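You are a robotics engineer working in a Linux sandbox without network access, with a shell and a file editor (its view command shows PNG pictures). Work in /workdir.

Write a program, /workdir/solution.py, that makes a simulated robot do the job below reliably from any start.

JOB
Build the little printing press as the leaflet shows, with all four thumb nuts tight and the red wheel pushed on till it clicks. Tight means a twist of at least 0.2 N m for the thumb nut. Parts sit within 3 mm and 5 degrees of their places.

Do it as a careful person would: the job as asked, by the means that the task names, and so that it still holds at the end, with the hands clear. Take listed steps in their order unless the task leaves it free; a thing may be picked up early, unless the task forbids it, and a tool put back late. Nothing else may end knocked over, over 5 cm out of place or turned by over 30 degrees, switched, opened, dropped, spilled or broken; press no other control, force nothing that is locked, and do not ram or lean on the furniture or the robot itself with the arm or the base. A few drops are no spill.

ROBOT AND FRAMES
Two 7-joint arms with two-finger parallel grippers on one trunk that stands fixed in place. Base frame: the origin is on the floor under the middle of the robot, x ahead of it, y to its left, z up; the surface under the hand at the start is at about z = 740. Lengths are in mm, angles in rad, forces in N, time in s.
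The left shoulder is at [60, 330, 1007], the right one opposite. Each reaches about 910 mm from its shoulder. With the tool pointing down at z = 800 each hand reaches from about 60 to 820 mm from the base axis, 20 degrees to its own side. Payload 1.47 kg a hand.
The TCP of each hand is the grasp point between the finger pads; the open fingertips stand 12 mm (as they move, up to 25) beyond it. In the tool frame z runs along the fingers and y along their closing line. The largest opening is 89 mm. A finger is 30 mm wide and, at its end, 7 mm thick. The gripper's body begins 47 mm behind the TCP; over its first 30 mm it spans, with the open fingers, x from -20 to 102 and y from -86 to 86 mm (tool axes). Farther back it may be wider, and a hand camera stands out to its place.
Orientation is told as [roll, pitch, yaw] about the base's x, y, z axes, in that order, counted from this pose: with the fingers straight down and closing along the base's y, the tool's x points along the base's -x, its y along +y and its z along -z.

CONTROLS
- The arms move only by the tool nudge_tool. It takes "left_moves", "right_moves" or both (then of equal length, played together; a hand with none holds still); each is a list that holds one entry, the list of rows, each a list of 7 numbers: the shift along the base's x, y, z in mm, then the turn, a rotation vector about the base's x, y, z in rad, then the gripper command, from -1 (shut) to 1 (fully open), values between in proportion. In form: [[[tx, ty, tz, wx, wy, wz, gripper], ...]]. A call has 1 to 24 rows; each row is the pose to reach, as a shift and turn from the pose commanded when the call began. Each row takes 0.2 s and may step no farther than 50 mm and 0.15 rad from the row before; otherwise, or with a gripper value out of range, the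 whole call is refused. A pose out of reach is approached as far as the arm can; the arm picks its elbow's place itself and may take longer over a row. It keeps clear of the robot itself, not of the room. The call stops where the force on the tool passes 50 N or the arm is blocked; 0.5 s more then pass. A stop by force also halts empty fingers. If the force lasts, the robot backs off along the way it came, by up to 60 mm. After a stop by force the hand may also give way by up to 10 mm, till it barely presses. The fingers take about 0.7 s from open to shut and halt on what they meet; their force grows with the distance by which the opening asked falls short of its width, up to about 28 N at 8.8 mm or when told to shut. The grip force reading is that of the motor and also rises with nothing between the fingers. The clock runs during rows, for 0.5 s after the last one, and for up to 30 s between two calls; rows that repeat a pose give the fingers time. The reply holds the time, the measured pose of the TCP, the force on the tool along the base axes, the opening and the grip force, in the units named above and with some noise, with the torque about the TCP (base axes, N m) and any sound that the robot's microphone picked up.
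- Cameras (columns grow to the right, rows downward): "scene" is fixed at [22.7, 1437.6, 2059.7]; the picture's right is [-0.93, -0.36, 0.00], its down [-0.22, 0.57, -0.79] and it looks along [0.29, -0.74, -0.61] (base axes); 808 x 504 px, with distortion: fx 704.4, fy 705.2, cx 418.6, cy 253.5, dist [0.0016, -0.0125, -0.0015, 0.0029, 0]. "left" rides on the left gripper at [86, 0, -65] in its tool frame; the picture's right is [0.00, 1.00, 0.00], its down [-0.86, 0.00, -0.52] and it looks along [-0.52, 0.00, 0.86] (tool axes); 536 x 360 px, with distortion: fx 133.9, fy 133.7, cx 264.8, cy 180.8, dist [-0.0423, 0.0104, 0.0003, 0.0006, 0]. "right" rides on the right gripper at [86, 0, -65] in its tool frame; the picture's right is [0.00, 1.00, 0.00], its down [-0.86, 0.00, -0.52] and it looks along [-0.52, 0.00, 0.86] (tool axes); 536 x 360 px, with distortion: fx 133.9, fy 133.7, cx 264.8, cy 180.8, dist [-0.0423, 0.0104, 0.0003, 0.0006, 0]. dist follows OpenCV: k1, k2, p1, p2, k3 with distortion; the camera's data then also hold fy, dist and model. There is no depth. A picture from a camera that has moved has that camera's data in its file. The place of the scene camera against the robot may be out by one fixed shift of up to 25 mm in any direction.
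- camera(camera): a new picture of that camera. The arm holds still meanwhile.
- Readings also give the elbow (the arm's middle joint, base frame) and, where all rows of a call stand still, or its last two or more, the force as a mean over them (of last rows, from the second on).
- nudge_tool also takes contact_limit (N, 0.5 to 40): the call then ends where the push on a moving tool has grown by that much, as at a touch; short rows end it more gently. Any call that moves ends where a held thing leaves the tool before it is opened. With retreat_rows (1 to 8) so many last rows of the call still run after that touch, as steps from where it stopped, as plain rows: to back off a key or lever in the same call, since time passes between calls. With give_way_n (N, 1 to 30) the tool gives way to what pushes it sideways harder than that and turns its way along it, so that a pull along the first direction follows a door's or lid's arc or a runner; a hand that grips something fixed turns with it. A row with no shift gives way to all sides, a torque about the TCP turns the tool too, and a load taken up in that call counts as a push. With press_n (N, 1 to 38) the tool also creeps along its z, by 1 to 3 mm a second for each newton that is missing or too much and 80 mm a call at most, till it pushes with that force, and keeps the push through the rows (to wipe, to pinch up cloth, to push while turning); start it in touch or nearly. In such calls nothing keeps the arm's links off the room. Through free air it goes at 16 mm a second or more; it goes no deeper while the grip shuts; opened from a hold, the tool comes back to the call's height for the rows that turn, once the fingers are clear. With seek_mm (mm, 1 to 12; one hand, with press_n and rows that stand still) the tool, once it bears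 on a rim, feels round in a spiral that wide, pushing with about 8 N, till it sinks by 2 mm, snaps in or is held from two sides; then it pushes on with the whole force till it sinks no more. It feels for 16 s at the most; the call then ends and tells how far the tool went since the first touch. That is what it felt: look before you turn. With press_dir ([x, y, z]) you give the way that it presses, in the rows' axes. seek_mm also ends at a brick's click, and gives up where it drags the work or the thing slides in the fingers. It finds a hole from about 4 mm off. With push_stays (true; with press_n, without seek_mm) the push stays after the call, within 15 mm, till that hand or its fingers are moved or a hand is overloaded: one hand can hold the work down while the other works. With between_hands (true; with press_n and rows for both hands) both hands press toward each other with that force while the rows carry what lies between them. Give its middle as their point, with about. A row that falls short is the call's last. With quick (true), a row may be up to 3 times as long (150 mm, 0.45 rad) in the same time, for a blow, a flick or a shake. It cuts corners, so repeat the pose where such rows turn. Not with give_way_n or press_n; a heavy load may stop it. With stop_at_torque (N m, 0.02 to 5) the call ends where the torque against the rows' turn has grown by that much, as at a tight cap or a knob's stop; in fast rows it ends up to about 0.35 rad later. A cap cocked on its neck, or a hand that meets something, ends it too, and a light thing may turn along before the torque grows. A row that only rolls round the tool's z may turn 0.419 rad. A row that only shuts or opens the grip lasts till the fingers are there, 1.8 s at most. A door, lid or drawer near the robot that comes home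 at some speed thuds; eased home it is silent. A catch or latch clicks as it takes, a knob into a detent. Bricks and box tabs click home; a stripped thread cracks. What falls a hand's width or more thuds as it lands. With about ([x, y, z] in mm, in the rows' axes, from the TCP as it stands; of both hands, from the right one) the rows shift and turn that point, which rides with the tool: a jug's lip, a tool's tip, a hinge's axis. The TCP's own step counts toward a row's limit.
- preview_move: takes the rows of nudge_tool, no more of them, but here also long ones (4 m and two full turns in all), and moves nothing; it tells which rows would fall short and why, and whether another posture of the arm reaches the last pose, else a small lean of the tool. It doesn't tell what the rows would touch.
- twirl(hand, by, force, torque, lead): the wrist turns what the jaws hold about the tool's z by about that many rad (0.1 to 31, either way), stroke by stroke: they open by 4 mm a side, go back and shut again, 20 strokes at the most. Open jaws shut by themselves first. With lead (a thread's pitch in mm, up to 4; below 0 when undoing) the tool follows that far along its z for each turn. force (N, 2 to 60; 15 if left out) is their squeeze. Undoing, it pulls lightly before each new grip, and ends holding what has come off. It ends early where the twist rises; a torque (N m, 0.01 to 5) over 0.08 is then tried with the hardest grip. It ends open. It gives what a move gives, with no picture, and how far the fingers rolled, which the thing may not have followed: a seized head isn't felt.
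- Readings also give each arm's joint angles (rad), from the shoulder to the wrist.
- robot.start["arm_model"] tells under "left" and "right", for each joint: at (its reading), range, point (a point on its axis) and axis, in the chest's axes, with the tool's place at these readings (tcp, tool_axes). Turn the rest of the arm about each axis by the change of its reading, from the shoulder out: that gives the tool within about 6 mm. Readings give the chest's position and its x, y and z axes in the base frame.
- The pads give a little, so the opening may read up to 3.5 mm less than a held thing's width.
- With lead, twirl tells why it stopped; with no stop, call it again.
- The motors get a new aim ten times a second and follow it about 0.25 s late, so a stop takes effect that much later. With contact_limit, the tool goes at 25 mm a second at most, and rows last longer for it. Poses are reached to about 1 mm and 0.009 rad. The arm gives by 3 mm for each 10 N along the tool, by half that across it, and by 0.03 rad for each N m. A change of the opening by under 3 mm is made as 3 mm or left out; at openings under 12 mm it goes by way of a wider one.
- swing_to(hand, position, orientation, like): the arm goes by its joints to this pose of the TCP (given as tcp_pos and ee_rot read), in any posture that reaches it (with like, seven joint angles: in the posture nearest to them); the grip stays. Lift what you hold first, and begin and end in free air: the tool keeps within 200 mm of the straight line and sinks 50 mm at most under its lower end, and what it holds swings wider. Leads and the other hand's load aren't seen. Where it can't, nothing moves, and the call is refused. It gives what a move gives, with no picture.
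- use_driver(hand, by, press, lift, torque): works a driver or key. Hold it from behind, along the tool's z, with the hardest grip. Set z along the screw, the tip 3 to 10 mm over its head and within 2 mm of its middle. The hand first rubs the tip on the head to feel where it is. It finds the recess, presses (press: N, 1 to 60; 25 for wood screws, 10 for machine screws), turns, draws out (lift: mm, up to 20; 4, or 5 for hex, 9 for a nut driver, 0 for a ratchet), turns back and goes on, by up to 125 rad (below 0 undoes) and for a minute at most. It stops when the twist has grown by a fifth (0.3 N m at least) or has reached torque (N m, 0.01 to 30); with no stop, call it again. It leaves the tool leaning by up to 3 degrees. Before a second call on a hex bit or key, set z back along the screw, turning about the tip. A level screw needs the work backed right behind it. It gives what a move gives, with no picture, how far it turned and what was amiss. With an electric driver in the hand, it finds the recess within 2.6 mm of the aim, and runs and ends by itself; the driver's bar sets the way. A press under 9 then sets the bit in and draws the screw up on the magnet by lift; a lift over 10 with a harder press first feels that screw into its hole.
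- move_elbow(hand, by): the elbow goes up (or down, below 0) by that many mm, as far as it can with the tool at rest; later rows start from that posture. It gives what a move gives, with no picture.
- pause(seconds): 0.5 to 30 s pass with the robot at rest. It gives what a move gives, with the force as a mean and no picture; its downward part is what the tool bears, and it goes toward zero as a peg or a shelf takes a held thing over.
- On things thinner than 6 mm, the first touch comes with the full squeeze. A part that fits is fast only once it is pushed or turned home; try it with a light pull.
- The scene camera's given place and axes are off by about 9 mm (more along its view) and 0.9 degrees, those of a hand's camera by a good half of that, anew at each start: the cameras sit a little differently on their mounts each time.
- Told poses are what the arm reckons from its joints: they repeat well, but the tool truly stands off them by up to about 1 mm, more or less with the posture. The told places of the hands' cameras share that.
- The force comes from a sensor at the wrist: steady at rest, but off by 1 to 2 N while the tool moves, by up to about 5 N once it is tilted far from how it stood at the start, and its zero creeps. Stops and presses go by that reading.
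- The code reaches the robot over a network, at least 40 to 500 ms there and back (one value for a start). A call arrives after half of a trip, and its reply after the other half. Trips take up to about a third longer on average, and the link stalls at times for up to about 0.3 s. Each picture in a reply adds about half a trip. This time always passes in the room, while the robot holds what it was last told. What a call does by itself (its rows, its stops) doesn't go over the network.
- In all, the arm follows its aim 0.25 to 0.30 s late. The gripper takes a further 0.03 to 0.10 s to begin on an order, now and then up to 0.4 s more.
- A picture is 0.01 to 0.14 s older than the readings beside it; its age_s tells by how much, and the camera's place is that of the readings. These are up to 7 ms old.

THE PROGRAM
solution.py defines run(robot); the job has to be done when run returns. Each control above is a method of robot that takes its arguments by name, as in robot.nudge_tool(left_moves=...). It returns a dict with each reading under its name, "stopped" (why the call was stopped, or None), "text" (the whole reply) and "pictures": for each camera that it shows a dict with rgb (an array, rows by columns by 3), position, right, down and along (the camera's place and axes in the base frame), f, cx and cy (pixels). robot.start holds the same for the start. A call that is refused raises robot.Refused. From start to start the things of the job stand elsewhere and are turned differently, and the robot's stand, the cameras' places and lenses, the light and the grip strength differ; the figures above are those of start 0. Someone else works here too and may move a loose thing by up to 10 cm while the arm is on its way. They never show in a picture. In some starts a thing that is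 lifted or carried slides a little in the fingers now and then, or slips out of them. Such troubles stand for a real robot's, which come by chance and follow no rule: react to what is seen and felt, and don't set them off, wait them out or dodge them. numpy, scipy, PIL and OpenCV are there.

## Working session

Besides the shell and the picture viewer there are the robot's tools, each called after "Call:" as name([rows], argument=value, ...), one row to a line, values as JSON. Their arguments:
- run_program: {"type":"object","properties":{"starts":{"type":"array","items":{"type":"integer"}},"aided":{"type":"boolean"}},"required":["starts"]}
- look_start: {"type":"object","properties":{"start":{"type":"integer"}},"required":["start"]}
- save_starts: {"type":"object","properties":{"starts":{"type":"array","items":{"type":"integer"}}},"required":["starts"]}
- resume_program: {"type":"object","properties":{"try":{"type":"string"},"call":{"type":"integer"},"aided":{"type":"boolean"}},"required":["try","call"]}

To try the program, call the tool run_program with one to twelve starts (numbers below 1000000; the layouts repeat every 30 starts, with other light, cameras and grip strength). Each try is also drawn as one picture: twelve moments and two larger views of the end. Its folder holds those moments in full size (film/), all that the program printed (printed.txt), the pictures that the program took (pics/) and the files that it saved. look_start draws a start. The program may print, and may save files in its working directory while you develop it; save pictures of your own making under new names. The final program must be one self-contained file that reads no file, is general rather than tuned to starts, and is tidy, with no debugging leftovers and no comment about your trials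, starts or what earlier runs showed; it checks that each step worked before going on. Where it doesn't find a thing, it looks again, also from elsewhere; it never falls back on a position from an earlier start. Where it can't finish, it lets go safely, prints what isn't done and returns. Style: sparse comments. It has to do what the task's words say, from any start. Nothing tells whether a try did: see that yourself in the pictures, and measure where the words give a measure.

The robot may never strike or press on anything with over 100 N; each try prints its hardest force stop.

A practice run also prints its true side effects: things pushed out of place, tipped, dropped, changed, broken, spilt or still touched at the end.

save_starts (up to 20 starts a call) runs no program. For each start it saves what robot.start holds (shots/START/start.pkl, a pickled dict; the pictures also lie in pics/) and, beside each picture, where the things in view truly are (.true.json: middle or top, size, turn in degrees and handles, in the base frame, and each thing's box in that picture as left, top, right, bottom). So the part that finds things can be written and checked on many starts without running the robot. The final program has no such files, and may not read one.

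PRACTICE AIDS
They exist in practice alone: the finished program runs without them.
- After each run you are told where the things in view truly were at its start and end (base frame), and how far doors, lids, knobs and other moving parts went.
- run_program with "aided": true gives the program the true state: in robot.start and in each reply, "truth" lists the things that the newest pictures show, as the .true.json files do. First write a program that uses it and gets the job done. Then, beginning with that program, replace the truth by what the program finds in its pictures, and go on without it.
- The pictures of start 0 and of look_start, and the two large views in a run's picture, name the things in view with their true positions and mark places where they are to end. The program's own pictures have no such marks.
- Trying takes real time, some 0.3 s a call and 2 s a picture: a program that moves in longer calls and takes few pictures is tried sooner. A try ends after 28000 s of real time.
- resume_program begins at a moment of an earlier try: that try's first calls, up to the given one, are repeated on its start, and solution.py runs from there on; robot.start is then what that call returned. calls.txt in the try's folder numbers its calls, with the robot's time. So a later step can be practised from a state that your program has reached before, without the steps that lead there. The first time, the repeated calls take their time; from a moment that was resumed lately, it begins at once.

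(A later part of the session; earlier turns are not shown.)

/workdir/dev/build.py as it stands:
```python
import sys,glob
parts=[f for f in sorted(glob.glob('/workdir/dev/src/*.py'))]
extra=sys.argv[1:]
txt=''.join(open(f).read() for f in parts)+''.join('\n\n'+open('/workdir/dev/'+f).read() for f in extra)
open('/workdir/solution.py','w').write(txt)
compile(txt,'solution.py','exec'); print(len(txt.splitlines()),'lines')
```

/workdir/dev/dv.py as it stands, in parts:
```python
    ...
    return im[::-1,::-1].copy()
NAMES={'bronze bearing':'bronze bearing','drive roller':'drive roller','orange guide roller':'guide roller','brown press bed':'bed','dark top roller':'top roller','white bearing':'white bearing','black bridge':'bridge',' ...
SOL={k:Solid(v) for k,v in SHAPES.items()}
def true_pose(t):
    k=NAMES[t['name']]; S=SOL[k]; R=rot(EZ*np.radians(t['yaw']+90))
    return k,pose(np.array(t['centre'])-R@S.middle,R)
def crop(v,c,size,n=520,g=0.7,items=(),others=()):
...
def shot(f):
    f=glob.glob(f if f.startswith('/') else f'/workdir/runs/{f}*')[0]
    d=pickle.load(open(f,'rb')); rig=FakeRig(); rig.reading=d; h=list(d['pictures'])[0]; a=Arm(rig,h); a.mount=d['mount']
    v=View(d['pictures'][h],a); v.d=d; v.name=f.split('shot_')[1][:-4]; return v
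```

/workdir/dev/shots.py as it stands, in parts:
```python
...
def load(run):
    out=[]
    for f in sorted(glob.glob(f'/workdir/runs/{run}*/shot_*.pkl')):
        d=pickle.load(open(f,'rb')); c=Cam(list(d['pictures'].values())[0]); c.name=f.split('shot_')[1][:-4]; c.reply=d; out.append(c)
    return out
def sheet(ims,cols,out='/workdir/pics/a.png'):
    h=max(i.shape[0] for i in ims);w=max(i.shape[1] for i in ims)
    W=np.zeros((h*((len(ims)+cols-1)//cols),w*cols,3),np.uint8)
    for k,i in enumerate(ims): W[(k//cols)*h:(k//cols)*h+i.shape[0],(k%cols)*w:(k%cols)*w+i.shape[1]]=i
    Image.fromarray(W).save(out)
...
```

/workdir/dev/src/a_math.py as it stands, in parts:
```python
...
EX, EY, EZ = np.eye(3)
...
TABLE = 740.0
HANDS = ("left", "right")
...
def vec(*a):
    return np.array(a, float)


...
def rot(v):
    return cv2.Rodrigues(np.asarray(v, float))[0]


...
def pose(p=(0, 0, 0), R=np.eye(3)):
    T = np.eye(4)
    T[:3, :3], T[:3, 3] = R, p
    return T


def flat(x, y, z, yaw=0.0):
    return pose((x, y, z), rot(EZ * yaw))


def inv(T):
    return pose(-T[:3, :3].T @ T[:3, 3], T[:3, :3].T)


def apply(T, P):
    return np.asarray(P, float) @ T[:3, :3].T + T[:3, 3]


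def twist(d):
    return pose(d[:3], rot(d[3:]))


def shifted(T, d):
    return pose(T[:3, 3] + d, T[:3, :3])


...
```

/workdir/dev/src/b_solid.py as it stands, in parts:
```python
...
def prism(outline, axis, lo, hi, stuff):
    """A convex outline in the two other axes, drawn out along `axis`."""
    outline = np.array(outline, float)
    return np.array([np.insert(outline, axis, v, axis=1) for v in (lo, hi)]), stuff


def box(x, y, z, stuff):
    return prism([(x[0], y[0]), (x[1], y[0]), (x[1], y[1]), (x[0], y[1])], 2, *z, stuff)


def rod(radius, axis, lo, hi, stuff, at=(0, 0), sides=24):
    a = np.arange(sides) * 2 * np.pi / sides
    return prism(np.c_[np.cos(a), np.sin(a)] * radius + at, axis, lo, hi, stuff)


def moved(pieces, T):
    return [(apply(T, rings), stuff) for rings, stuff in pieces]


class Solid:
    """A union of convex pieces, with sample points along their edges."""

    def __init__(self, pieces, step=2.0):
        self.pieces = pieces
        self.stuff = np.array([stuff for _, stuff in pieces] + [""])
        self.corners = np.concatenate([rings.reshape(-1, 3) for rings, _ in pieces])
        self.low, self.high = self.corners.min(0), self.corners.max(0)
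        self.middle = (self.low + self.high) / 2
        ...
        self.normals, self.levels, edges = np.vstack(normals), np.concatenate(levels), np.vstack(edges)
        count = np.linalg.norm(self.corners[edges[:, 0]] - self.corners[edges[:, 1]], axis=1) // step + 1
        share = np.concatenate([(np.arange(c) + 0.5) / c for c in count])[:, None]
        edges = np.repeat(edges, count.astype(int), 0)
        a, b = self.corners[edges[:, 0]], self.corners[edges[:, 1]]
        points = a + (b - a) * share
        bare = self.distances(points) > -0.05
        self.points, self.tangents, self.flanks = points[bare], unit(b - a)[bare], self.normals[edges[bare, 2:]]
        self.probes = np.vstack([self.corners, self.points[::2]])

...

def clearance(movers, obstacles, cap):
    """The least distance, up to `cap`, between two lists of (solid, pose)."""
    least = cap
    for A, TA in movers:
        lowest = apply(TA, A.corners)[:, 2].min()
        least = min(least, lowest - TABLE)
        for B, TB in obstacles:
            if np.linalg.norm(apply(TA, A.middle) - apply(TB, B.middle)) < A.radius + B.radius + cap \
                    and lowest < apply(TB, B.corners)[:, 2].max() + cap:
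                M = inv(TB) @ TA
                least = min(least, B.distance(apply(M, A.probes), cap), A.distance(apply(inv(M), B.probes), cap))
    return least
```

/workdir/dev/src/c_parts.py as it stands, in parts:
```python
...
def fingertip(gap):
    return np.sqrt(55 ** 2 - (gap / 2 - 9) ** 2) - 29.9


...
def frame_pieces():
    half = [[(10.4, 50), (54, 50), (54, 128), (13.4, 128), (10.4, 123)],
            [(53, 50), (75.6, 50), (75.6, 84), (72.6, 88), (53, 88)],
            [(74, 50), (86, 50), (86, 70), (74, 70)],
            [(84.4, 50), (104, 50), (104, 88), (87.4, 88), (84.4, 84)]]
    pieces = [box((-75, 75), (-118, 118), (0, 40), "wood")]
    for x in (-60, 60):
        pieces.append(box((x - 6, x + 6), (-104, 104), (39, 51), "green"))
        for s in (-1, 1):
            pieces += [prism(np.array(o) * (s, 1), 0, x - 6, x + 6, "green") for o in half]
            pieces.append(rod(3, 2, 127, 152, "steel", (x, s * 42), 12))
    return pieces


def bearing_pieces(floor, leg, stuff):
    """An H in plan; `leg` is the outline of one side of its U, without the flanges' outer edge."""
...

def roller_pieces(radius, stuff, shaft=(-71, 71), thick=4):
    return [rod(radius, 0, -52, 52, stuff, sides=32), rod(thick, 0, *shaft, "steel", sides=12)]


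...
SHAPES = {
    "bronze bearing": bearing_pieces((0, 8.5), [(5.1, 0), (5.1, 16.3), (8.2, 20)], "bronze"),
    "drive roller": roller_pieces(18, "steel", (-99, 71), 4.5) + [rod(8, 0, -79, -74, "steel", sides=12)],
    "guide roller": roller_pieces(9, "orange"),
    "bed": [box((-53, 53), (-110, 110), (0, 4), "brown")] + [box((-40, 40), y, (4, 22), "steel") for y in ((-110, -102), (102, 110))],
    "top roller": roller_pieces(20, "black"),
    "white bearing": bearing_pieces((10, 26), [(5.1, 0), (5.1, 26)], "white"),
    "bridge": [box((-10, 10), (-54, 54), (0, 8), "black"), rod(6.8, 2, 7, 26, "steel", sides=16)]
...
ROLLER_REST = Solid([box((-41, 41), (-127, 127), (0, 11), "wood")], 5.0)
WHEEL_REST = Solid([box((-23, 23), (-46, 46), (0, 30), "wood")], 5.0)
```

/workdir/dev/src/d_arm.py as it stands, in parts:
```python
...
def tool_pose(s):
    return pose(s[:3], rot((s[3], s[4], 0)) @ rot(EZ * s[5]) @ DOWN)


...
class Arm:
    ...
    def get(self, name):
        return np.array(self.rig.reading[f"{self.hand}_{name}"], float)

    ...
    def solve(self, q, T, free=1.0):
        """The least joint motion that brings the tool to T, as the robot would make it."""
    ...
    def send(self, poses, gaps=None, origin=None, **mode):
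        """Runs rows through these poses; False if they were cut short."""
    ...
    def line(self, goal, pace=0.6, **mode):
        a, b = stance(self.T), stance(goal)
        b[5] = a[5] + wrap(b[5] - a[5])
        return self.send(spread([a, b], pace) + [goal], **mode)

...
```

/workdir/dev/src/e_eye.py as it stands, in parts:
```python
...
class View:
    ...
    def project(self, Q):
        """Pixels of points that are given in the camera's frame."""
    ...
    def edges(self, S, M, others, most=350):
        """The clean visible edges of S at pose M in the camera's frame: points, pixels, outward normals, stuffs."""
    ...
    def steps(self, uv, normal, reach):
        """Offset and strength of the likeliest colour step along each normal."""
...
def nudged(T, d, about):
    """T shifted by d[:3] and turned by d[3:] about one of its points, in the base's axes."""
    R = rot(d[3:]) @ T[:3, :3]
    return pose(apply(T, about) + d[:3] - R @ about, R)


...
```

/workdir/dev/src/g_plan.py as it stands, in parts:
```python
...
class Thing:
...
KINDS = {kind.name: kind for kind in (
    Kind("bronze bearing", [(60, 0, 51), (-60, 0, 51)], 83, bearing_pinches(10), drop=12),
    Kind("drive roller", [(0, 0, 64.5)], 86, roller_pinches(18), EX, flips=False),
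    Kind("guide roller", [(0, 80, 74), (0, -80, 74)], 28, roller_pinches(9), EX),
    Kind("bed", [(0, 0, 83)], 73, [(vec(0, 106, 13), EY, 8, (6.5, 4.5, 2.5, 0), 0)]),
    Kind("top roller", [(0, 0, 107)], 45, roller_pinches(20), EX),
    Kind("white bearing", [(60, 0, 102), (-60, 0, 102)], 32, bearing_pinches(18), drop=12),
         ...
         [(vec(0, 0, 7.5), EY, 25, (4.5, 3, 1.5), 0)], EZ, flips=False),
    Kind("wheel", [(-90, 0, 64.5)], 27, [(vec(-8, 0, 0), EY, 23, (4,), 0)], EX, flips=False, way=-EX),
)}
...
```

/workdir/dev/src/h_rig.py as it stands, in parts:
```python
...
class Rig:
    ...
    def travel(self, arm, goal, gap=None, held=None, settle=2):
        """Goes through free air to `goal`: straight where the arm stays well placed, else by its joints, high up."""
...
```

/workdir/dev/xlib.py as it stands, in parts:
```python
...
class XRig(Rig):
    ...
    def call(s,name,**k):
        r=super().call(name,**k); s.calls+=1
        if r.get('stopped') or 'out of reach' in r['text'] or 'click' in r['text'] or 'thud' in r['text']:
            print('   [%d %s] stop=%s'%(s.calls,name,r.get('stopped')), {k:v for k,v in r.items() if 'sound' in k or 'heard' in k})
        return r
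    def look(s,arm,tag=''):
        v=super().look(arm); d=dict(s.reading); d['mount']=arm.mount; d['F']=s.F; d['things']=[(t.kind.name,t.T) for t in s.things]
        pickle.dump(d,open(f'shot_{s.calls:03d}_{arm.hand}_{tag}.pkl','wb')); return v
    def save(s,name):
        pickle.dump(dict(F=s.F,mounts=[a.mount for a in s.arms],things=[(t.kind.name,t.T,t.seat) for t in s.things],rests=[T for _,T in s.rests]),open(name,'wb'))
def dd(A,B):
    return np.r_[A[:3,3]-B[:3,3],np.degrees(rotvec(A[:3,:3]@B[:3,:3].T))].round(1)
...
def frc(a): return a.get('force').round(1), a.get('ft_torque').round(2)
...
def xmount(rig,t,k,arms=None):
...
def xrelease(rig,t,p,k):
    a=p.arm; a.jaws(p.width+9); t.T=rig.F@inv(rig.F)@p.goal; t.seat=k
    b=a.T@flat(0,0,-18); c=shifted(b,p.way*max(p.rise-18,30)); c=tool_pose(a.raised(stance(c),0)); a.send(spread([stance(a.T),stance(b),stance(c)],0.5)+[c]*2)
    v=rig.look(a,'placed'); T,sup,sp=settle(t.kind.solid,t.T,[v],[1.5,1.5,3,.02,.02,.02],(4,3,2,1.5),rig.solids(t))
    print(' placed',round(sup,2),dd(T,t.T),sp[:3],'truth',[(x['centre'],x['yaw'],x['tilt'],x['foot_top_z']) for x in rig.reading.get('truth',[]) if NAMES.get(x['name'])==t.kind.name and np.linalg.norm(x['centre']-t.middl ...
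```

View /workdir/pics/a.png

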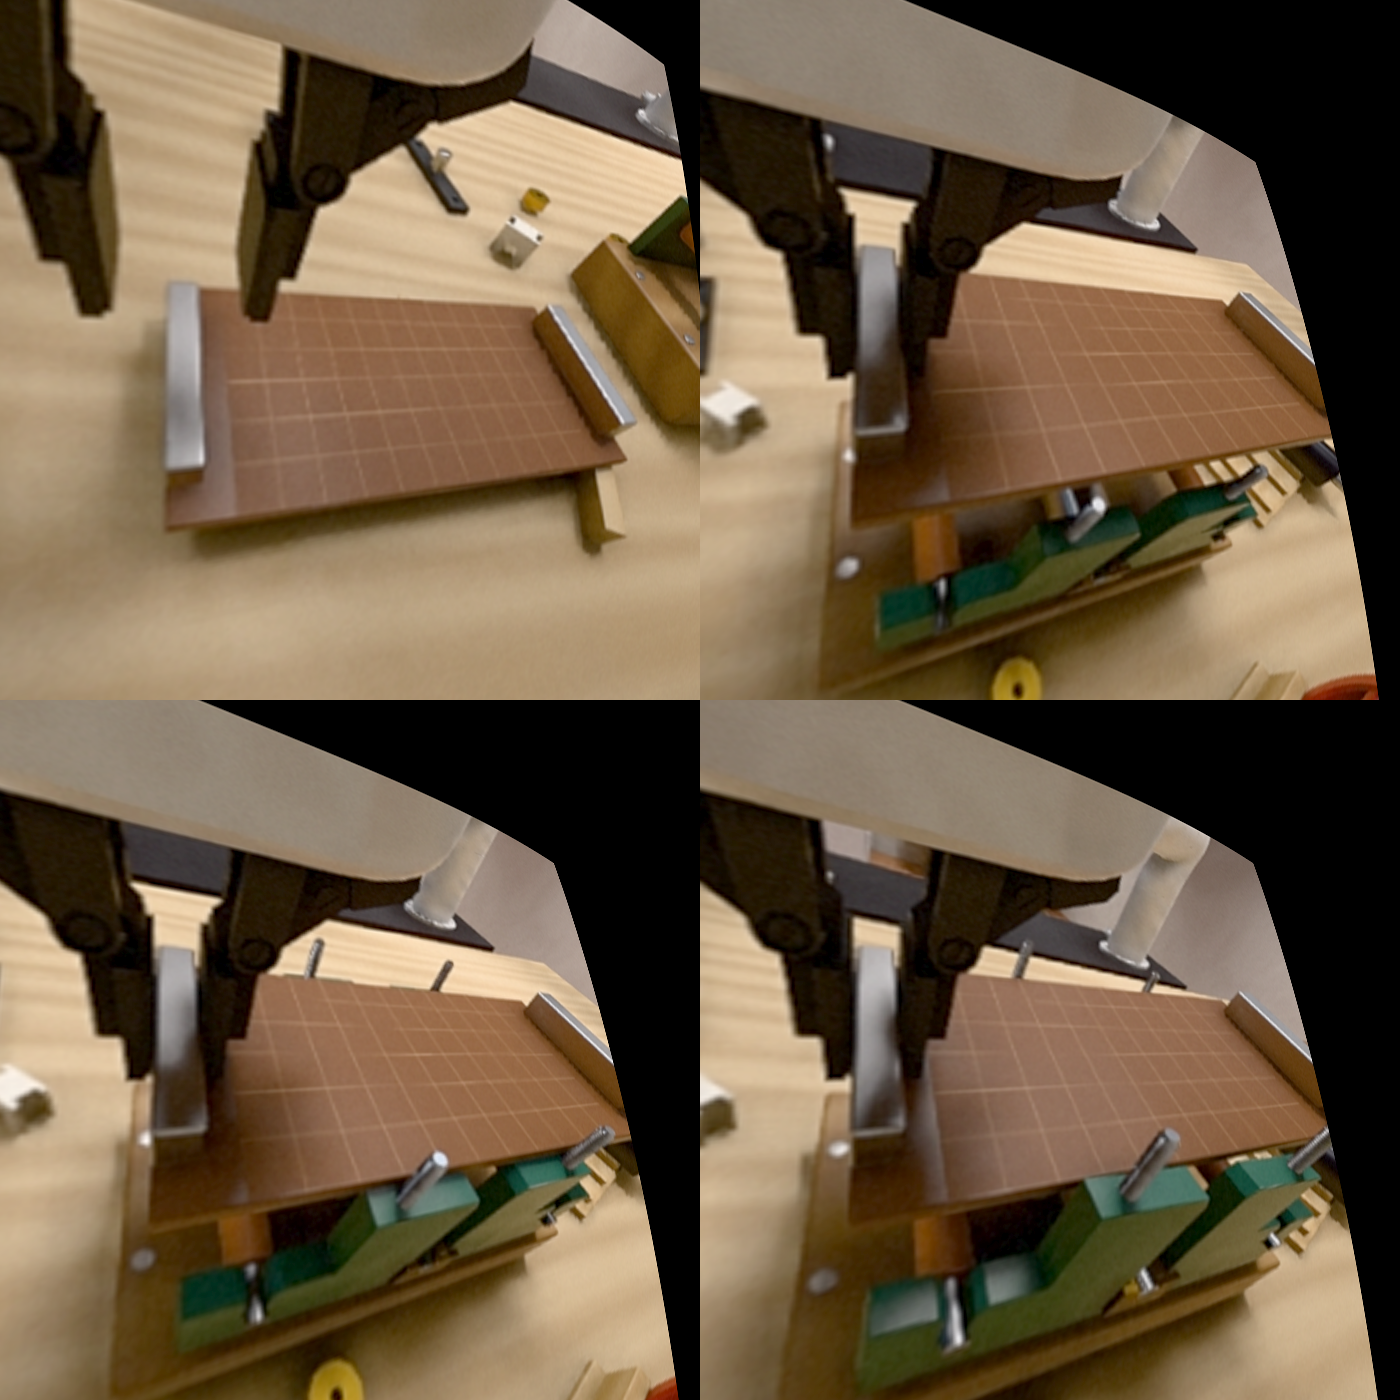

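```bash
cd /workdir/dev; export OMP_NUM_THREADS=1 OPENBLAS_NUM_THREADS=1; cat > bundle.py <<'E'
from dv import *
from scipy.spatial import cKDTree
import scipy.sparse as sp
src=open('/workdir/dev/src/b_solid.py').read().replace("class Solid:","class PSolid:").replace("        self.probes =","        self.ends,self.share=edges[bare,:2],share[bare]\n        self.probes =")
exec(src[src.index('class PSolid'):src.index('def clearance')])
def corners(pieces): return np.concatenate([r.reshape(-1,3) for r,_ in pieces])
def m_frame(p):
    half = [[(p['sw'], 50), (p['tw'], 50), (p['tw'], p['zt']), (p['sw']+p['ch'], p['zt']), (p['sw'], p['zt']-p['cz'])],
            [(53, 50), (p['ny']-p['nw'], 50), (p['ny']-p['nw'], p['zs']-p['ncz']), (p['ny']-p['nw']-p['nc'], p['zs']), (53, p['zs'])],
            [(74, 50), (86, 50), (86, p['nz']), (74, p['nz'])],
            [(p['ny']+p['nw'], 50), (p['hl'], 50), (p['hl'], p['zs']), (p['ny']+p['nw']+p['nc'], p['zs']), (p['ny']+p['nw'], p['zs']-p['ncz'])]]
    pieces = [box((-p['bx'], p['bx']), (-p['by'], p['by']), (0, p['bz']), "wood")]
    for x in (-p['cx'], p['cx']):
        pieces.append(box((x - p['th'], x + p['th']), (-p['hl'], p['hl']), (30, p['zb']), "green"))
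        for s in (-1, 1):
            pieces += [prism(np.array(o) * (s, 1), 0, x - p['th'], x + p['th'], "green") for o in half]
            pieces.append(rod(p['sr'], 2, 120, p['sz'], "steel", (x, s * p['sy']), 12))
    return pieces
def m_bearing(floor,leg,stuff,p):
    pieces = [box((-p['x'], p['x']), (-p['u'], p['u']), floor, stuff)]
    top = max(z for _, z in leg)
    for s in (-1, 1):
        pieces.append(prism(np.array(leg + [(p['c'], top), (p['c'], 0)]) * (s, 1), 0, -p['i']-.01, p['i']+.01, stuff))
        for x in ((-p['x'], -p['i']), (p['i'], p['x'])):
            pieces.append(prism(np.array(leg + [(p['y'], top), (p['y'], 0)]) * (s, 1), 0, *x, stuff))
    return pieces
def m_roll(stuff): return lambda p:[rod(p['r'],0,-p['a'],p['b'],stuff,sides=32),rod(p['j'],0,-p['e'],p['f'],'steel',sides=16)]+([rod(p['cr'],0,-p['c0'],-p['c1'],'steel',sides=16)] if 'cr' in p else [])
def m_wheel(p):
    a = np.arange(31) * np.pi / 15; u = np.c_[np.cos(a), np.sin(a)]
    pieces = [rod(p['hr'], 0, -p['h0'], p['h1'], "red"), rod(p['cr'], 0, -p['h0']-p['ct'], -9, "steel", sides=16)]
    pieces += [prism([a * p['ri'], a * p['ro'], b * p['ro'], b * p['ri']], 0, -p['w'], p['w'], "red") for a, b in zip(u, u[1:])]
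    for k in range(5): pieces += moved([rod(p['s'], 2, 8, 47, "red", sides=8)], pose(R=rot(EX * k * 0.4 * np.pi)))
    return pieces
MODELS={
 'frame':(m_frame,dict(cx=60,th=6,hl=104,zs=88,tw=54,zt=128,sw=10.4,zb=51,ny=80,nw=4.4,nz=70,ch=3,cz=5,nc=3,ncz=4,sy=42,sr=3,sz=152,bx=75,by=118,bz=40)),
 'bronze bearing':(lambda p:m_bearing((0,p['fl']),[(p['u'],0),(p['u'],p['h']-p['cz']),(p['u']+p['ch'],p['h'])],'bronze',p),dict(x=9.3,i=6.5,y=15,c=9.8,u=5.1,fl=8.5,h=20,ch=3.1,cz=3.7)),
 'white bearing':(lambda p:m_bearing((p['fl'],p['h']),[(p['u'],0),(p['u'],p['h'])],'white',p),dict(x=9.3,i=6.5,y=15,c=9.8,u=5.1,fl=10,h=26)),
 'drive roller':(m_roll('steel'),dict(r=18,a=50,b=50,j=4.5,e=99,f=71,cr=8,c0=79,c1=74)),
 'guide roller':(m_roll('orange'),dict(r=9,a=52,b=52,j=4,e=71,f=71)),
 'top roller':(m_roll('black'),dict(r=20,a=50,b=50,j=4,e=71,f=71)),
 'bed':(lambda p:[box((-p['x'],p['x']),(-p['y'],p['y']),(0,p['t']),'brown')]+[box((-p['bx'],p['bx']),y,(3,p['h']),'steel') for y in((-p['b1'],-p['b0']),(p['b0'],p['b1']))],dict(x=53,y=110,t=4,bx=42,b0=98,b1=109.9,h=22)),
 'bridge':(lambda p:[box((-p['x'],p['x']),(-p['y'],p['y']),(0,p['t']),'black'),rod(p['kr'],2,5,p['kh'],'steel',sides=16)]+[rod(p['hr'],2,6,p['t']+.02,'hole',(0,y*p['hy']),12) for y in(-1,1)],dict(x=10,y=54,t=8,kr=6.8,kh=26,hr=4.1,hy=42)),
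 'thumb nut':(lambda p:[rod(p['r'],2,0,p['h'],'yellow'),rod(p['hr'],2,12,p['h']+.02,'hole',sides=12)],dict(r=12.5,h=15,hr=3.1)),
 'wheel':(m_wheel,dict(hr=11.5,h0=11,h1=11,cr=8,ct=.3,ri=43,ro=52.5,w=6,s=4.3)),
}
class Bundle:
    def __init__(s): s.idx={}; s.sig=[]; s.obs=[]; s.x=np.zeros(0)
    def par(s,key,sig):
        if key not in s.idx: s.idx[key]=np.arange(len(s.sig),len(s.sig)+len(sig)); s.sig+=list(sig); s.x=np.r_[s.x,np.zeros(len(sig))]
        return s.idx[key]
    def val(s,key): return s.x[s.idx[key]]
    def add(s,v,run,objs,free=(),dsig=1.5):
        m=s.par(('mount',run,v.arm.hand),[3,3,4,.01,.01,.01]); n=s.par(('view',run,v.name),[.35,.35,.35,7e-4,7e-4,7e-4]); O=[]
        for key,kind,T,sig in objs:
            O.append((kind,T,s.par(('obj',run,key),sig),s.par(('dim',kind),[dsig if kind in free else 1e-4]*len(MODELS[kind][1]))))
        s.obs.append((v,v.T.copy(),m,n,O,v.arm.mount.copy()))
    def dims(s,kind): return dict(zip(MODELS[kind][1],np.array(list(MODELS[kind][1].values()),float)+s.val(('dim',kind))))
    def state(s,o):
        v,T0,m,n,O,m0=o; v.arm.mount=m0@twist(s.x[m])@twist(s.x[n])
        return [(s.S[k],nudged(T,s.x[i],s.S[k].middle)) for k,T,i,_ in O]
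    def step(s,reach):
        sig=np.array(s.sig); s.S={}; D={}; K={}
        for key in s.idx:
            if key[0]=='dim':
                k=key[1]; p=s.dims(k); f=MODELS[k][0]; s.S[k]=S=PSolid(f(p),1.0 if k!='frame' else 2.0); c=corners(f(p))
                D[k]=np.array([(corners(f({**p,n:p[n]+.01}))-c)*100 for n in p]); K[k]=cKDTree(S.points)
        rows=[]; s.support={}
        for o in s.obs:
            v,T0,m,n,O,m0=o; st=s.state(o); C=inv(v.T)
            for j,(kind,_,i,d) in enumerate(O):
                S,T=st[j]; P,uv,nr,stuff,outl=v.edges(S,C@T,st[:j]+st[j+1:],600)
                if len(P)<8: continue
                off,w=v.steps(uv,nr,reach); Q=apply(C@T,P)
                g=np.stack([np.sum((v.project(Q+.01*e)-uv)*nr,1)*100 for e in np.eye(3)],1)
                Jc=-np.c_[g,np.cross(Q,g)]; gw=g@C[:3,:3]; Jo=np.c_[gw,np.cross(apply(T,P)-apply(T,S.middle),gw)]
                q=K[kind].query(P)[1]; dP=D[kind][:,S.ends[q,0]]*(1-S.share[q])+D[kind][:,S.ends[q,1]]*S.share[q]
                Jd=np.einsum('dnk,nk->nd',dP,gw@T[:3,:3])
                rows.append((np.r_[m,n,i,d],np.c_[Jc,Jc,Jo,Jd],off,w*np.where(outl,1,.6)))
                s.support[v.name,kind,j]=float(np.sum(w*np.exp(-(off/.8)**2))/len(w))
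        dx=np.zeros(len(sig))
        for sc in reach*np.linspace(.6,.25,4):
            H=np.diag(1/sig**2); b=-s.x/sig**2
            for c,J,off,w in rows:
                ww=w/(1+((J@dx[c]-off)/max(sc,.5))**2)**2/(.25*reach)**2/3
                H[np.ix_(c,c)]+=J.T@(J*ww[:,None]); b[c]+=J.T@(ww*off)
            Hs=H*sig*sig[:,None]; dx=np.linalg.solve(Hs,b*sig)*sig
        s.x+=dx; s.sd=np.sqrt(np.diag(np.linalg.inv(Hs)))*sig
        print('step',reach,'support',np.mean(list(s.support.values())).round(3),flush=True)
    def report(s,free):
        for k in free:
            if ('dim',k) in s.idx: print(k,' '.join(f'{n}={x:.2f}({e:.2f})' for (n,x),e in zip(s.dims(k).items(),s.sd[s.idx['dim',k]])))
def scene_objs(v,F,maxd=330):
    objs=[('F','frame',F,[.01,.01,.01,1e-5,1e-5,1e-5])]
    for t in v.d['truth']:
        if t['name'] not in NAMES or t['size'][2]==16 : continue
        k,T=true_pose(t)
        if k=='bed' and t['size'][0]<200: continue
        if k in('drive roller','wheel') and T[0,0]<0: T=T@pose(R=rot(EZ*np.pi)); T[:3,3]=np.array(t['centre'])-T[:3,:3]@SOL[k].middle
        if np.linalg.norm(t['centre']-v.T[:3,3])>maxd: continue
        held=np.linalg.norm(t['centre']-apply(v.tool,(0,0,20)))<(125 if k=='bed' else 25) and t['foot_top_z'][0]>790
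        a=.03 if held else .004
        objs.append(((k,*t['centre'],v.name if held else ''),k,T,[.3,.3,.3,2 if k=='wheel' else a,a,.005]))
    return objs
E
cat > b1.py <<'E'
from bundle import *
B=Bundle(); free=list(MODELS); last={}
for f in sorted(glob.glob('/workdir/runs/012_start0/shot_*'))[::-1]:
    v=shot(f); v.arm.mount=last.setdefault(v.arm.hand,v.arm.mount).copy()
    if v.name[:3] in('129',): continue
    B.add(v,'012',[o for o in scene_objs(v,flat(650,-100,740)) if o[1]!='wheel'],free)
for r in (3,2,2,1.5,1.5,1.2): B.step(r)
B.report(free)
for h in HANDS: print(h,B.val(('mount','012',h))*[1,1,1,1e3,1e3,1e3])
print('view noise',np.array([B.val(k) for k in B.idx if k[0]=='view']).std(0)*[1,1,1,1e3,1e3,1e3])
ims=[]
for o in B.obs:
    if o[0].name[:3] in ('117','123','070','074','055','081'):
        st=B.state(o); v=o[0]; c=apply(v.tool,(0,0,45)); 
        im=crop(v,c,200,640)
        im=crop(v,c,200,640,items=st[1:],others=st[:1]); ims.append(im)
sheet(ims,3)
E
time python b1.py
```

```text
step 3 support 0.49
step 2 support 0.625
step 2 support 0.641
step 1.5 support 0.653
step 1.5 support 0.655
step 1.2 support 0.655
frame cx=60.04(0.02) th=5.96(0.01) hl=104.06(0.04) zs=87.76(0.07) tw=53.95(0.03) zt=127.91(0.07) sw=10.46(0.02) zb=51.16(0.17) ny=80.02(0.04) nw=4.31(0.04) nz=68.97(0.15) ch=2.87(0.04) cz=5.22(0.16) nc=3.02(0.06) ncz=4.21(0.20) sy=41.99(0.03) sr=3.04(0.01) sz=151.00(0.07) bx=71.94(0.03) by=122.71(0.05) bz=40.80(0.07)
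bronze bearing x=9.41(0.03) i=6.31(0.05) y=14.95(0.05) c=10.12(0.06) u=5.15(0.11) fl=7.50(0.24) h=19.71(0.11) ch=3.39(0.11) cz=4.56(0.33)
white bearing x=9.38(0.03) i=6.26(0.07) y=14.88(0.05) c=9.93(0.07) u=5.77(0.08) fl=13.33(0.22) h=25.98(0.11)
drive roller r=17.95(0.03) a=49.16(0.17) b=49.54(0.15) j=4.97(0.03) e=98.80(0.16) f=70.28(0.15) cr=8.95(0.05) c0=78.91(0.16) c1=72.78(0.17)
guide roller r=9.04(0.02) a=51.93(0.18) b=52.57(0.15) j=3.86(0.04) e=69.72(0.18) f=70.73(0.14)
top roller r=19.97(0.03) a=49.47(0.30) b=49.67(0.29) j=4.33(0.05) e=70.55(0.34) f=70.63(0.30)
bed x=51.95(0.07) y=109.98(0.11) t=6.51(0.09) bx=40.04(0.08) b0=99.08(0.09) b1=109.85(0.10) h=21.65(0.11)
bridge x=9.82(0.07) y=53.73(0.08) t=7.96(0.11) kr=7.01(0.10) kh=25.36(0.17) hr=4.09(0.08) hy=41.88(0.12)
thumb nut r=12.20(0.02) h=15.41(0.10) hr=3.19(0.03)
left [ 0.08 -0.36  0.26 -0.43 -0.45 -2.41]
right [ 0.62 -0.07 -0.   -1.15 -1.6  -0.43]
view noise [0.26 0.27 0.41 0.67 0.48 0.54]
real	0m11.160s
user	0m10.794s
sys	0m0.265s
```

View /workdir/pics/a.png

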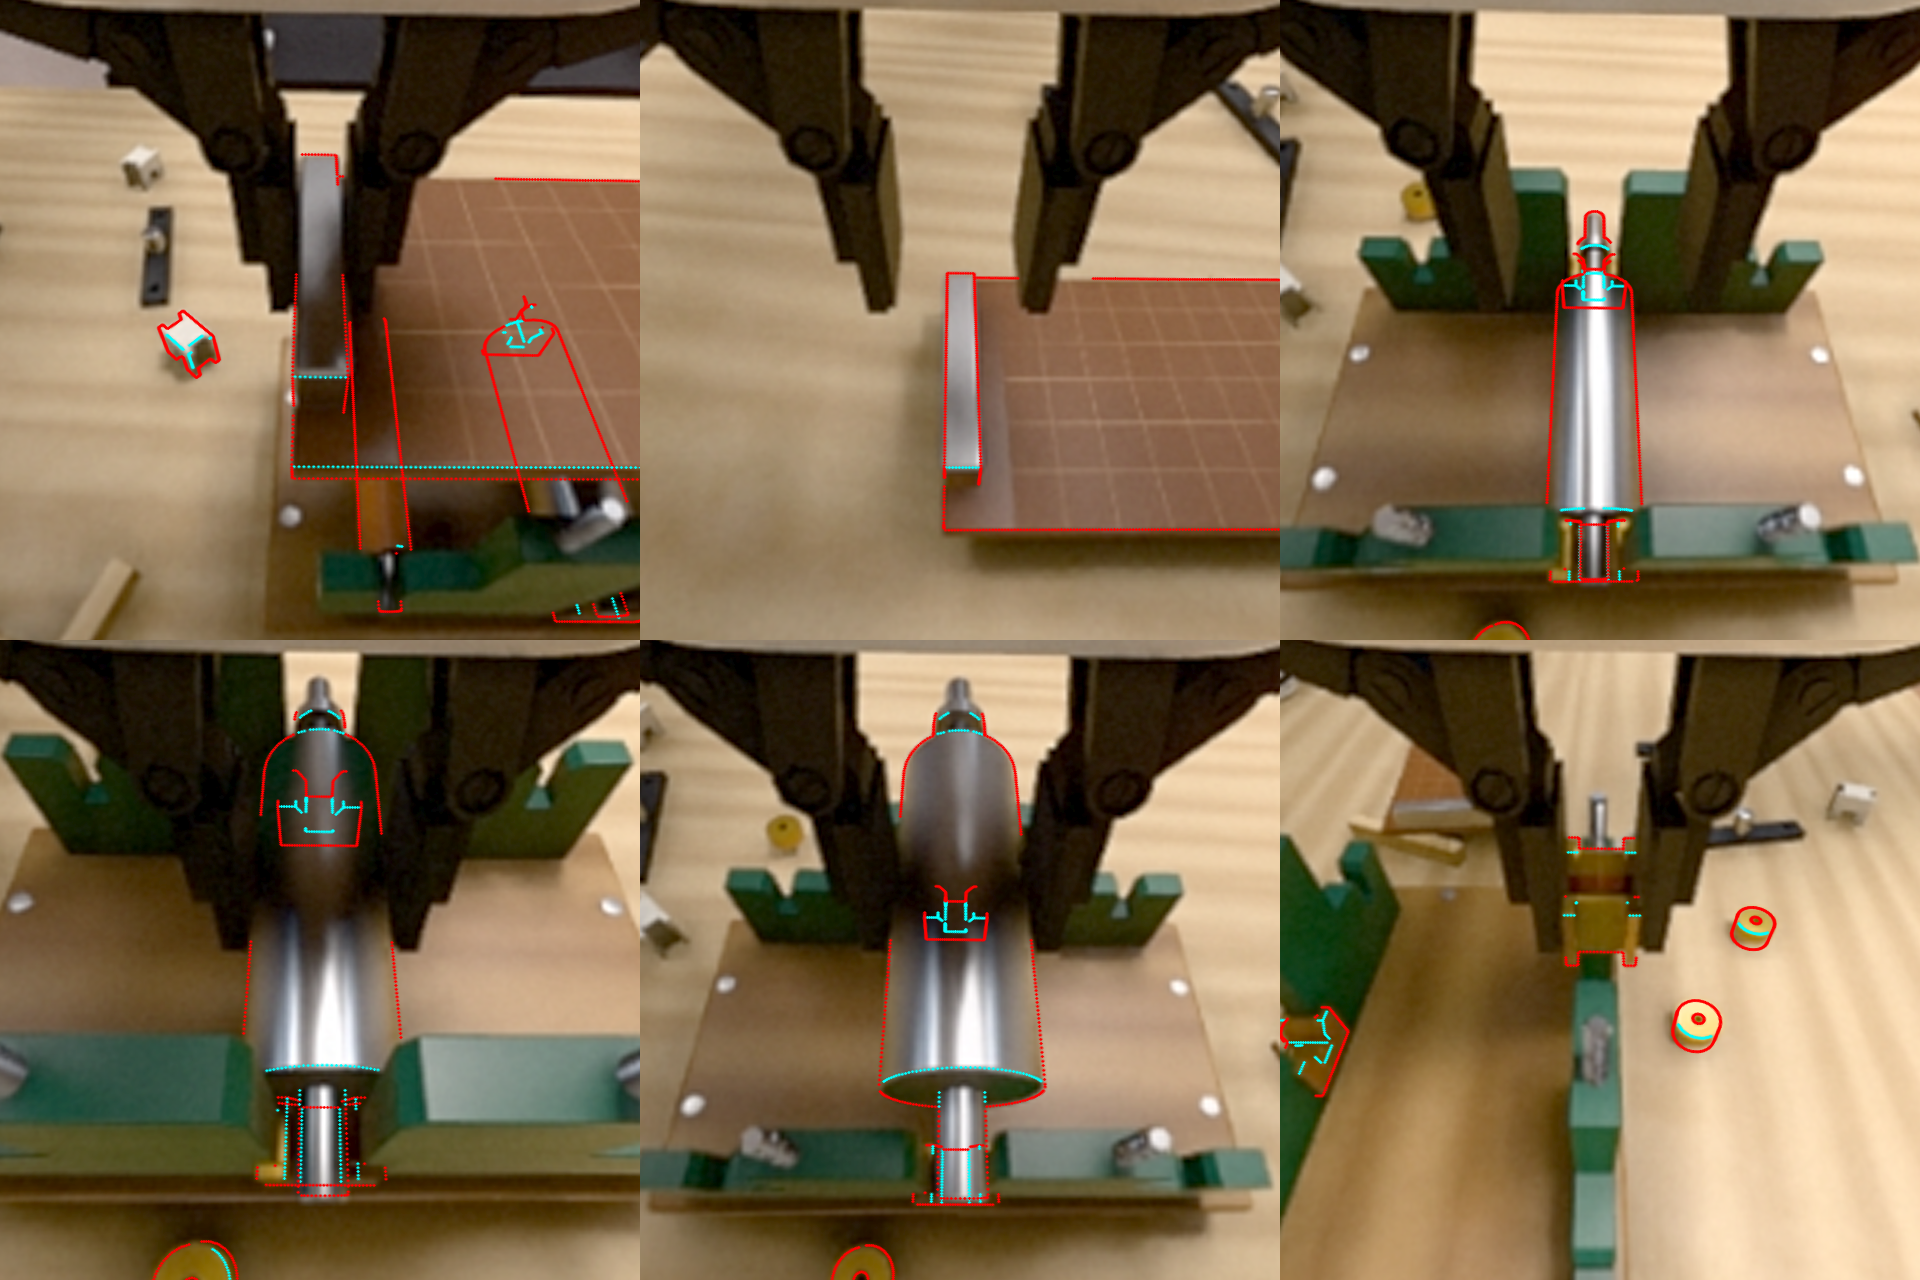

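```bash
cd /workdir/dev; export OMP_NUM_THREADS=1 OPENBLAS_NUM_THREADS=1; python - <<'E'
def sub(p,*pairs):
    s=open(p).read()
    for a,b in pairs:
        assert a in s,a
        s=s.replace(a,b)
    open(p,'w').write(s)
sub('src/c_parts.py',
 ("box((-75, 75), (-118, 118), (0, 40)","box((-72, 72), (-123, 123), (0, 41)"),("(86, 70), (74, 70)","(86, 69), (74, 69)"),("rod(3, 2, 127, 152","rod(3, 2, 127, 151"),
 ("def roller_pieces(radius, stuff, shaft=(-71, 71), thick=4):\n    return [rod(radius, 0, -52, 52, stuff, sides=32), rod(thick, 0, *shaft, \"steel\", sides=12)]",
  "def roller_pieces(radius, length, stuff, thick, end=-71):\n    return [rod(radius, 0, -length, length, stuff, sides=32), rod(thick, 0, end, 71, \"steel\", sides=12)]"),
 ('roller_pieces(18, "steel", (-99, 71), 4.5) + [rod(8, 0, -79, -74,','roller_pieces(18, 49.5, "steel", 5, -99) + [rod(9, 0, -79, -73,'),
 ('roller_pieces(9, "orange")','roller_pieces(9, 52.3, "orange", 4)'),('roller_pieces(20, "black")','roller_pieces(20, 49.5, "black", 4.7)'),
 ('(0, 4), "brown")] + [box((-40, 40), y, (4, 22), "steel") for y in ((-110, -102), (102, 110))]','(0, 6), "brown")] + [box((-40, 40), y, (6, 22), "steel") for y in ((-110, -98), (98, 110))]'),
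 ('bearing_pieces((10, 26), [(5.1, 0), (5.1, 26)]','bearing_pieces((13, 26), [(5.1, 0), (5.1, 26)]'),
 ('bearing_pieces((0, 8.5)','bearing_pieces((0, 8)'))
sub('src/g_plan.py',("(vec(0, 106, 13), EY, 8, (6.5, 4.5, 2.5, 0), 0)","(vec(0, 104, 14), EY, 12, (5.5, 3.5, 1.5, -1), 0)"),("(0, 0, 64.5)","(0, 0, 64)"),("(0, 80, 74), (0, -80, 74)","(0, 80, 73), (0, -80, 73)"),("(0, 0, 83)","(0, 0, 82)"),("(0, 0, 107)","(0, 0, 108)"),("(-90, 0, 64.5)","(-90, 0, 64)"))
E
cat >> xlib.py <<'E'
def xresume(robot,state,start=0):
    rig=XRig.__new__(XRig); base=pickle.load(open(f'/workdir/shots/{start}/start.pkl','rb')); rig.robot=robot; rig.reading={**base,**robot.start}
    rig.arms=[Arm(rig,h) for h in HANDS]; d=pickle.load(open(state,'rb')); rig.F=d['F']; rig.things=[]
    rig.calls=int(state.split('_')[-1][:-4])
    for a,m in zip(rig.arms,d['mounts']): a.mount=m; a.asked=a.gap
    for k,T,seat in d['things']:
        t=Thing(KINDS[k],T); t.seat=seat; rig.things.append(t)
    rig.rests=list(zip((ROLLER_REST,WHEEL_REST),d['rests']))
    rig.busy=max(rig.arms,key=lambda a:a.T[0,3])
    return rig
def xlower(rig,t,p,goal,limit=4):
    a=p.arm; tool=goal@inv(t.hold); end=p.drop if p.drop else -1.5; top=shifted(tool,p.way*p.rise)
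    side=[vec(x,0,0) for x in (0,.8,-.8,1.6,-1.6,2.4,-2.4)]
    if t.kind.name in('bridge','thumb nut','wheel'):
        u,w=(EY,EZ) if t.kind.name=='wheel' else (EX,EY)
        side=[vec(0,0,0)]+[r*(u*np.cos(k*np.pi/3+r)+w*np.sin(k*np.pi/3+r)) for r in (1.2,2.2) for k in range(6)]
    h=p.rise
    for d in side:
        s=shifted(tool,d+p.way*h); a.send([s,s]); f0=frc(a)
        ok=a.line(shifted(tool,d+p.way*end),0.05,contact_limit=limit); h=(a.T[:3,3]-tool[:3,3])@p.way
        print(' lower',d,ok,dd(a.T,tool),frc(a)[0]-f0[0],frc(a)[1]-f0[1])
        if ok or h-end<2.5: break
        if not d.any(): rig.look(a,'blocked')
        h+=2
    return tool
def xpush(rig,t,a,z,yaw,force=8):
    m=t.middle; G=tool_pose(vec(m[0],m[1],TABLE+z+fingertip(0)+18,0,0,yaw)); rig.travel(a,G,0)
    r=rig.call('nudge_tool',**{a.hand+'_moves':[[[0,0,0,0,0,0,-1]]*14]},press_n=force); print(' push tip z',a.T[2,3]-fingertip(0)-TABLE,frc(a))
    a.line(G); rig.look(a,'pushed'); print(' truth',[(x['centre'],x['yaw'],x['tilt'],x['foot_top_z']) for x in rig.reading.get('truth',[]) if NAMES.get(x['name']) in(t.kind.name,'top roller') and np.linalg.norm(x['centre']-t.middle)<80])
E
cat > x2.py <<'E'
def run(robot):
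    rig=xresume(robot,'/workdir/runs/012_start0/state_112.pkl')
    for name in ('bed','top roller','white bearing','bridge'):
        kind=KINDS[name]
        for k in range(len(kind.seats)):
            t=min([t for t in rig.things if t.kind is kind and t.seat is None],key=lambda t:t.T[0,3])
            p,goal=xmount(rig,t,k); xlower(rig,t,p,goal); xrelease(rig,t,p,k)
            if name=='white bearing': xpush(rig,t,p.arm,140,np.pi)
            rig.save(f'state_{rig.calls}.pkl')
E
python build.py xlib.py x2.py
```

```text
898 lines
```

Call:
resume_program(try="012_start0", call=112, aided=true)

```text
start 0: the program ran to its end; ended at 474 s after 109 calls; force stops 0; side effects: none; picture: runs/013_start0/film.png
truly, at the start (base frame, mm): bronze bearing middle [452.0, -98.0, 750.0], turned 0.0 degrees; white bearing middle [373.0, -361.0, 753.0], turned -21.0 degrees; black bridge middle [473.0, -328.0, 753.0], turned -170.0 degrees; bronze bearing middle [805.0, -234.0, 750.0], turned -43.0 degrees; white bearing middle [567.0, -285.0, 753.0], turned 48.0 degrees; black bridge middle [497.0, -472.0, 753.0], turned -180.0 degrees; drive roller middle [652.0, 123.0, 766.0], turned -74.0 degrees; dark top roller middle [645.0, 199.0, 768.0], turned -74.0 degrees; orange guide roller middle [626.0, 263.0, 757.0], turned -74.0 degrees; orange guide roller middle [613.0, 311.0, 757.0], turned -74.0 degrees; brown press bed middle [711.0, -419.0, 767.0], turned -85.0 degrees; thumb nut middle [485.0, -220.0, 747.0], turned 1.0 degrees; thumb nut middle [533.0, -144.0, 747.0], turned 125.0 degrees; thumb nut middle [781.0, 279.0, 747.0], turned -135.0 degrees; red hand wheel middle [816.0, -12.0, 798.0], turned -76.0 degrees
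truly, at the end (base frame, mm): bronze bearing middle [710.0, -100.0, 801.0], turned -90.0 degrees; white bearing middle [416.0, -416.0, 753.0], turned -24.0 degrees; black bridge middle [710.0, -99.0, 881.0], turned -90.0 degrees; white bearing middle [590.0, -100.0, 853.0], turned -89.0 degrees; black bridge middle [591.0, -99.0, 881.0], turned -90.0 degrees; drive roller middle [635.0, -100.0, 804.0], turned -90.0 degrees; dark top roller middle [651.0, -99.0, 848.0], turned -89.0 degrees; orange guide roller middle [649.0, -180.0, 813.0], turned 90.0 degrees; orange guide roller middle [650.0, -20.0, 813.0], turned -90.0 degrees; brown press bed middle [650.0, -102.0, 833.0], turned -90.0 degrees; thumb nut middle [747.0, -139.0, 747.0], turned 8.0 degrees; thumb nut middle [485.0, -220.0, 747.0], turned 1.0 degrees; thumb nut middle [533.0, -144.0, 747.0], turned 125.0 degrees; thumb nut middle [781.0, 279.0, 747.0], turned -135.0 degrees; red hand wheel middle [816.0, -12.0, 798.0], turned -76.0 degrees; wheel rest middle [815.0, -13.0, 755.0], turned -76.0 degrees
 [0.54 0.19 0.64] [0.23 1.71 0.23]
 lower [0. 0. 0.] True [ 0.6 -0.1 12.3 -0.2 -0.1 -0.2] [0.6 0.4 0.3] [-0.07  0.09  0.01]
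 placed 0.42 [0.4 0.8 2.6 0.2 0.2 0.2] [0.28 1.13 1.44] truth [] t 367.2 call 169
 push tip z 128.24136013499788 (array([-3.2, -1.1,  8.1]), array([0.1 , 0.14, 0.02]))
 truth [([650.0, -98.0, 848.0], -90.0, 90, [824.0, 873.0])]
white bearing 1 right drop 12 put [  0.  -0. -90.]
 hover 0.75 [-0.7 -0.9  0.1 -0.  -0.  -0.3] [0.24 0.25 0.38]
 at True [-0.2  0.2 -0.5 -0.3  0.3 -0.1]
 gap 18.7 width 18.6 grip 28.1 (array([-0.1, -0.1,  0.3]), array([ 0.01, -0.01, -0.01]))
 load [ 0.  -0.1 -0.8] [0.02 0.   0.  ] gap 18.7
 aim frame 0.71 [-0.3  0.4  0.4  0.1 -0.   0. ] part 0.71 [-0.84 -0.45  0.13] [-0.02 -0.44 -0.  ] +- [0.47 0.14 0.5 ] [0.22 0.76 0.22]
 lower [0. 0. 0.] True [-0.1 -0.4 12.   0.4  0.1 -0. ] [-0.1  0.4 -0.2] [ 0.   -0.09  0.  ]
 placed 0.83 [-0.4 -0.5  3.8  0.5 -0.2 -0.2] [0.22 0.83 1.24] truth [([590.0, -100.0, 860.0], -90.0, 2, [846.0, 873.0])] t 411.3 call 189
 push tip z 128.3413601349979 (array([-3.5, -0.7,  8.5]), array([-0.04,  0.  ,  0.  ]))
 truth [([590.0, -100.0, 853.0], -89.0, 0, [840.0, 866.0]), ([651.0, -99.0, 848.0], -89.0, 90, [824.0, 872.0])]
bridge 0 right drop 0 put [  0.  -0. -90.]
 hover 0.81 [ 0.3 -0.1 -0.   0.  -0.1 -0.4] [0.19 0.08 0.32]
 at True [-0.2  0.6  0.  -0.   0.1 -0.1]
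 gap 20.1 width 20 grip 27.9 (array([-0.1,  0.2,  0.3]), array([ 0.  , -0.05,  0.  ]))
 load [-0.5  0.1 -0.4] [-0.03 -0.08  0.  ] gap 20.1
 aim frame 0.79 [-0.2 -0.5 -1.  -0.1 -0.  -0. ] part 0.6 [-0.82 -0.58  1.24] [ 0.   -0.48  0.06] +- [0.23 0.09 0.29] [0.23 0.26 0.11]
 lower [0. 0. 0.] True [ 0.5  0.3 -0.1 -0.1  0.1 -0.1] [0.5 0.5 1.6] [-0.03  0.03  0.  ]
 placed 0.78 [ 0.1 -0.2 -1.6 -0.3  0.8  0.3] [0.1  0.35 0.58] truth [([710.0, -99.0, 881.0], -90.0, 1, [868.0, 894.0])] t 446.9 call 207
bridge 1 right drop 0 put [  0.  -0. -90.]
 hover 0.84 [ 0.  -0.  -0.   0.  -0.1  0.3] [0.19 0.08 0.31]
 at True [ 0.   0.3 -0.3  0.2  0.2 -0.3]
 gap 20.1 width 20 grip 27.6 (array([-0.4,  0.1,  0.3]), array([-0.01, -0.07,  0.  ]))
 load [ 0.5 -0.4 -0.5] [ 0.06  0.07 -0.01] gap 20.1
 aim frame 0.69 [ 0.1  0.2  0.3 -0.  -0.   0.1] part 0.68 [-0.53 -0.62  1.61] [-0.   -0.56 -0.04] +- [0.22 0.08 0.28] [0.23 0.24 0.11]
 lower [0. 0. 0.] True [ 0.5  0.2 -1.3 -0.1  0.1 -0.1] [ 0.7 -0.1  2.4] [-0.1   0.01  0.03]
 placed 0.72 [ 0.2 -0.1 -2.  -0.6 -0.2  0.3] [0.11 0.36 0.7 ] truth [([591.0, -99.0, 881.0], -90.0, 0, [868.0, 894.0])] t 473.6 call 221
```

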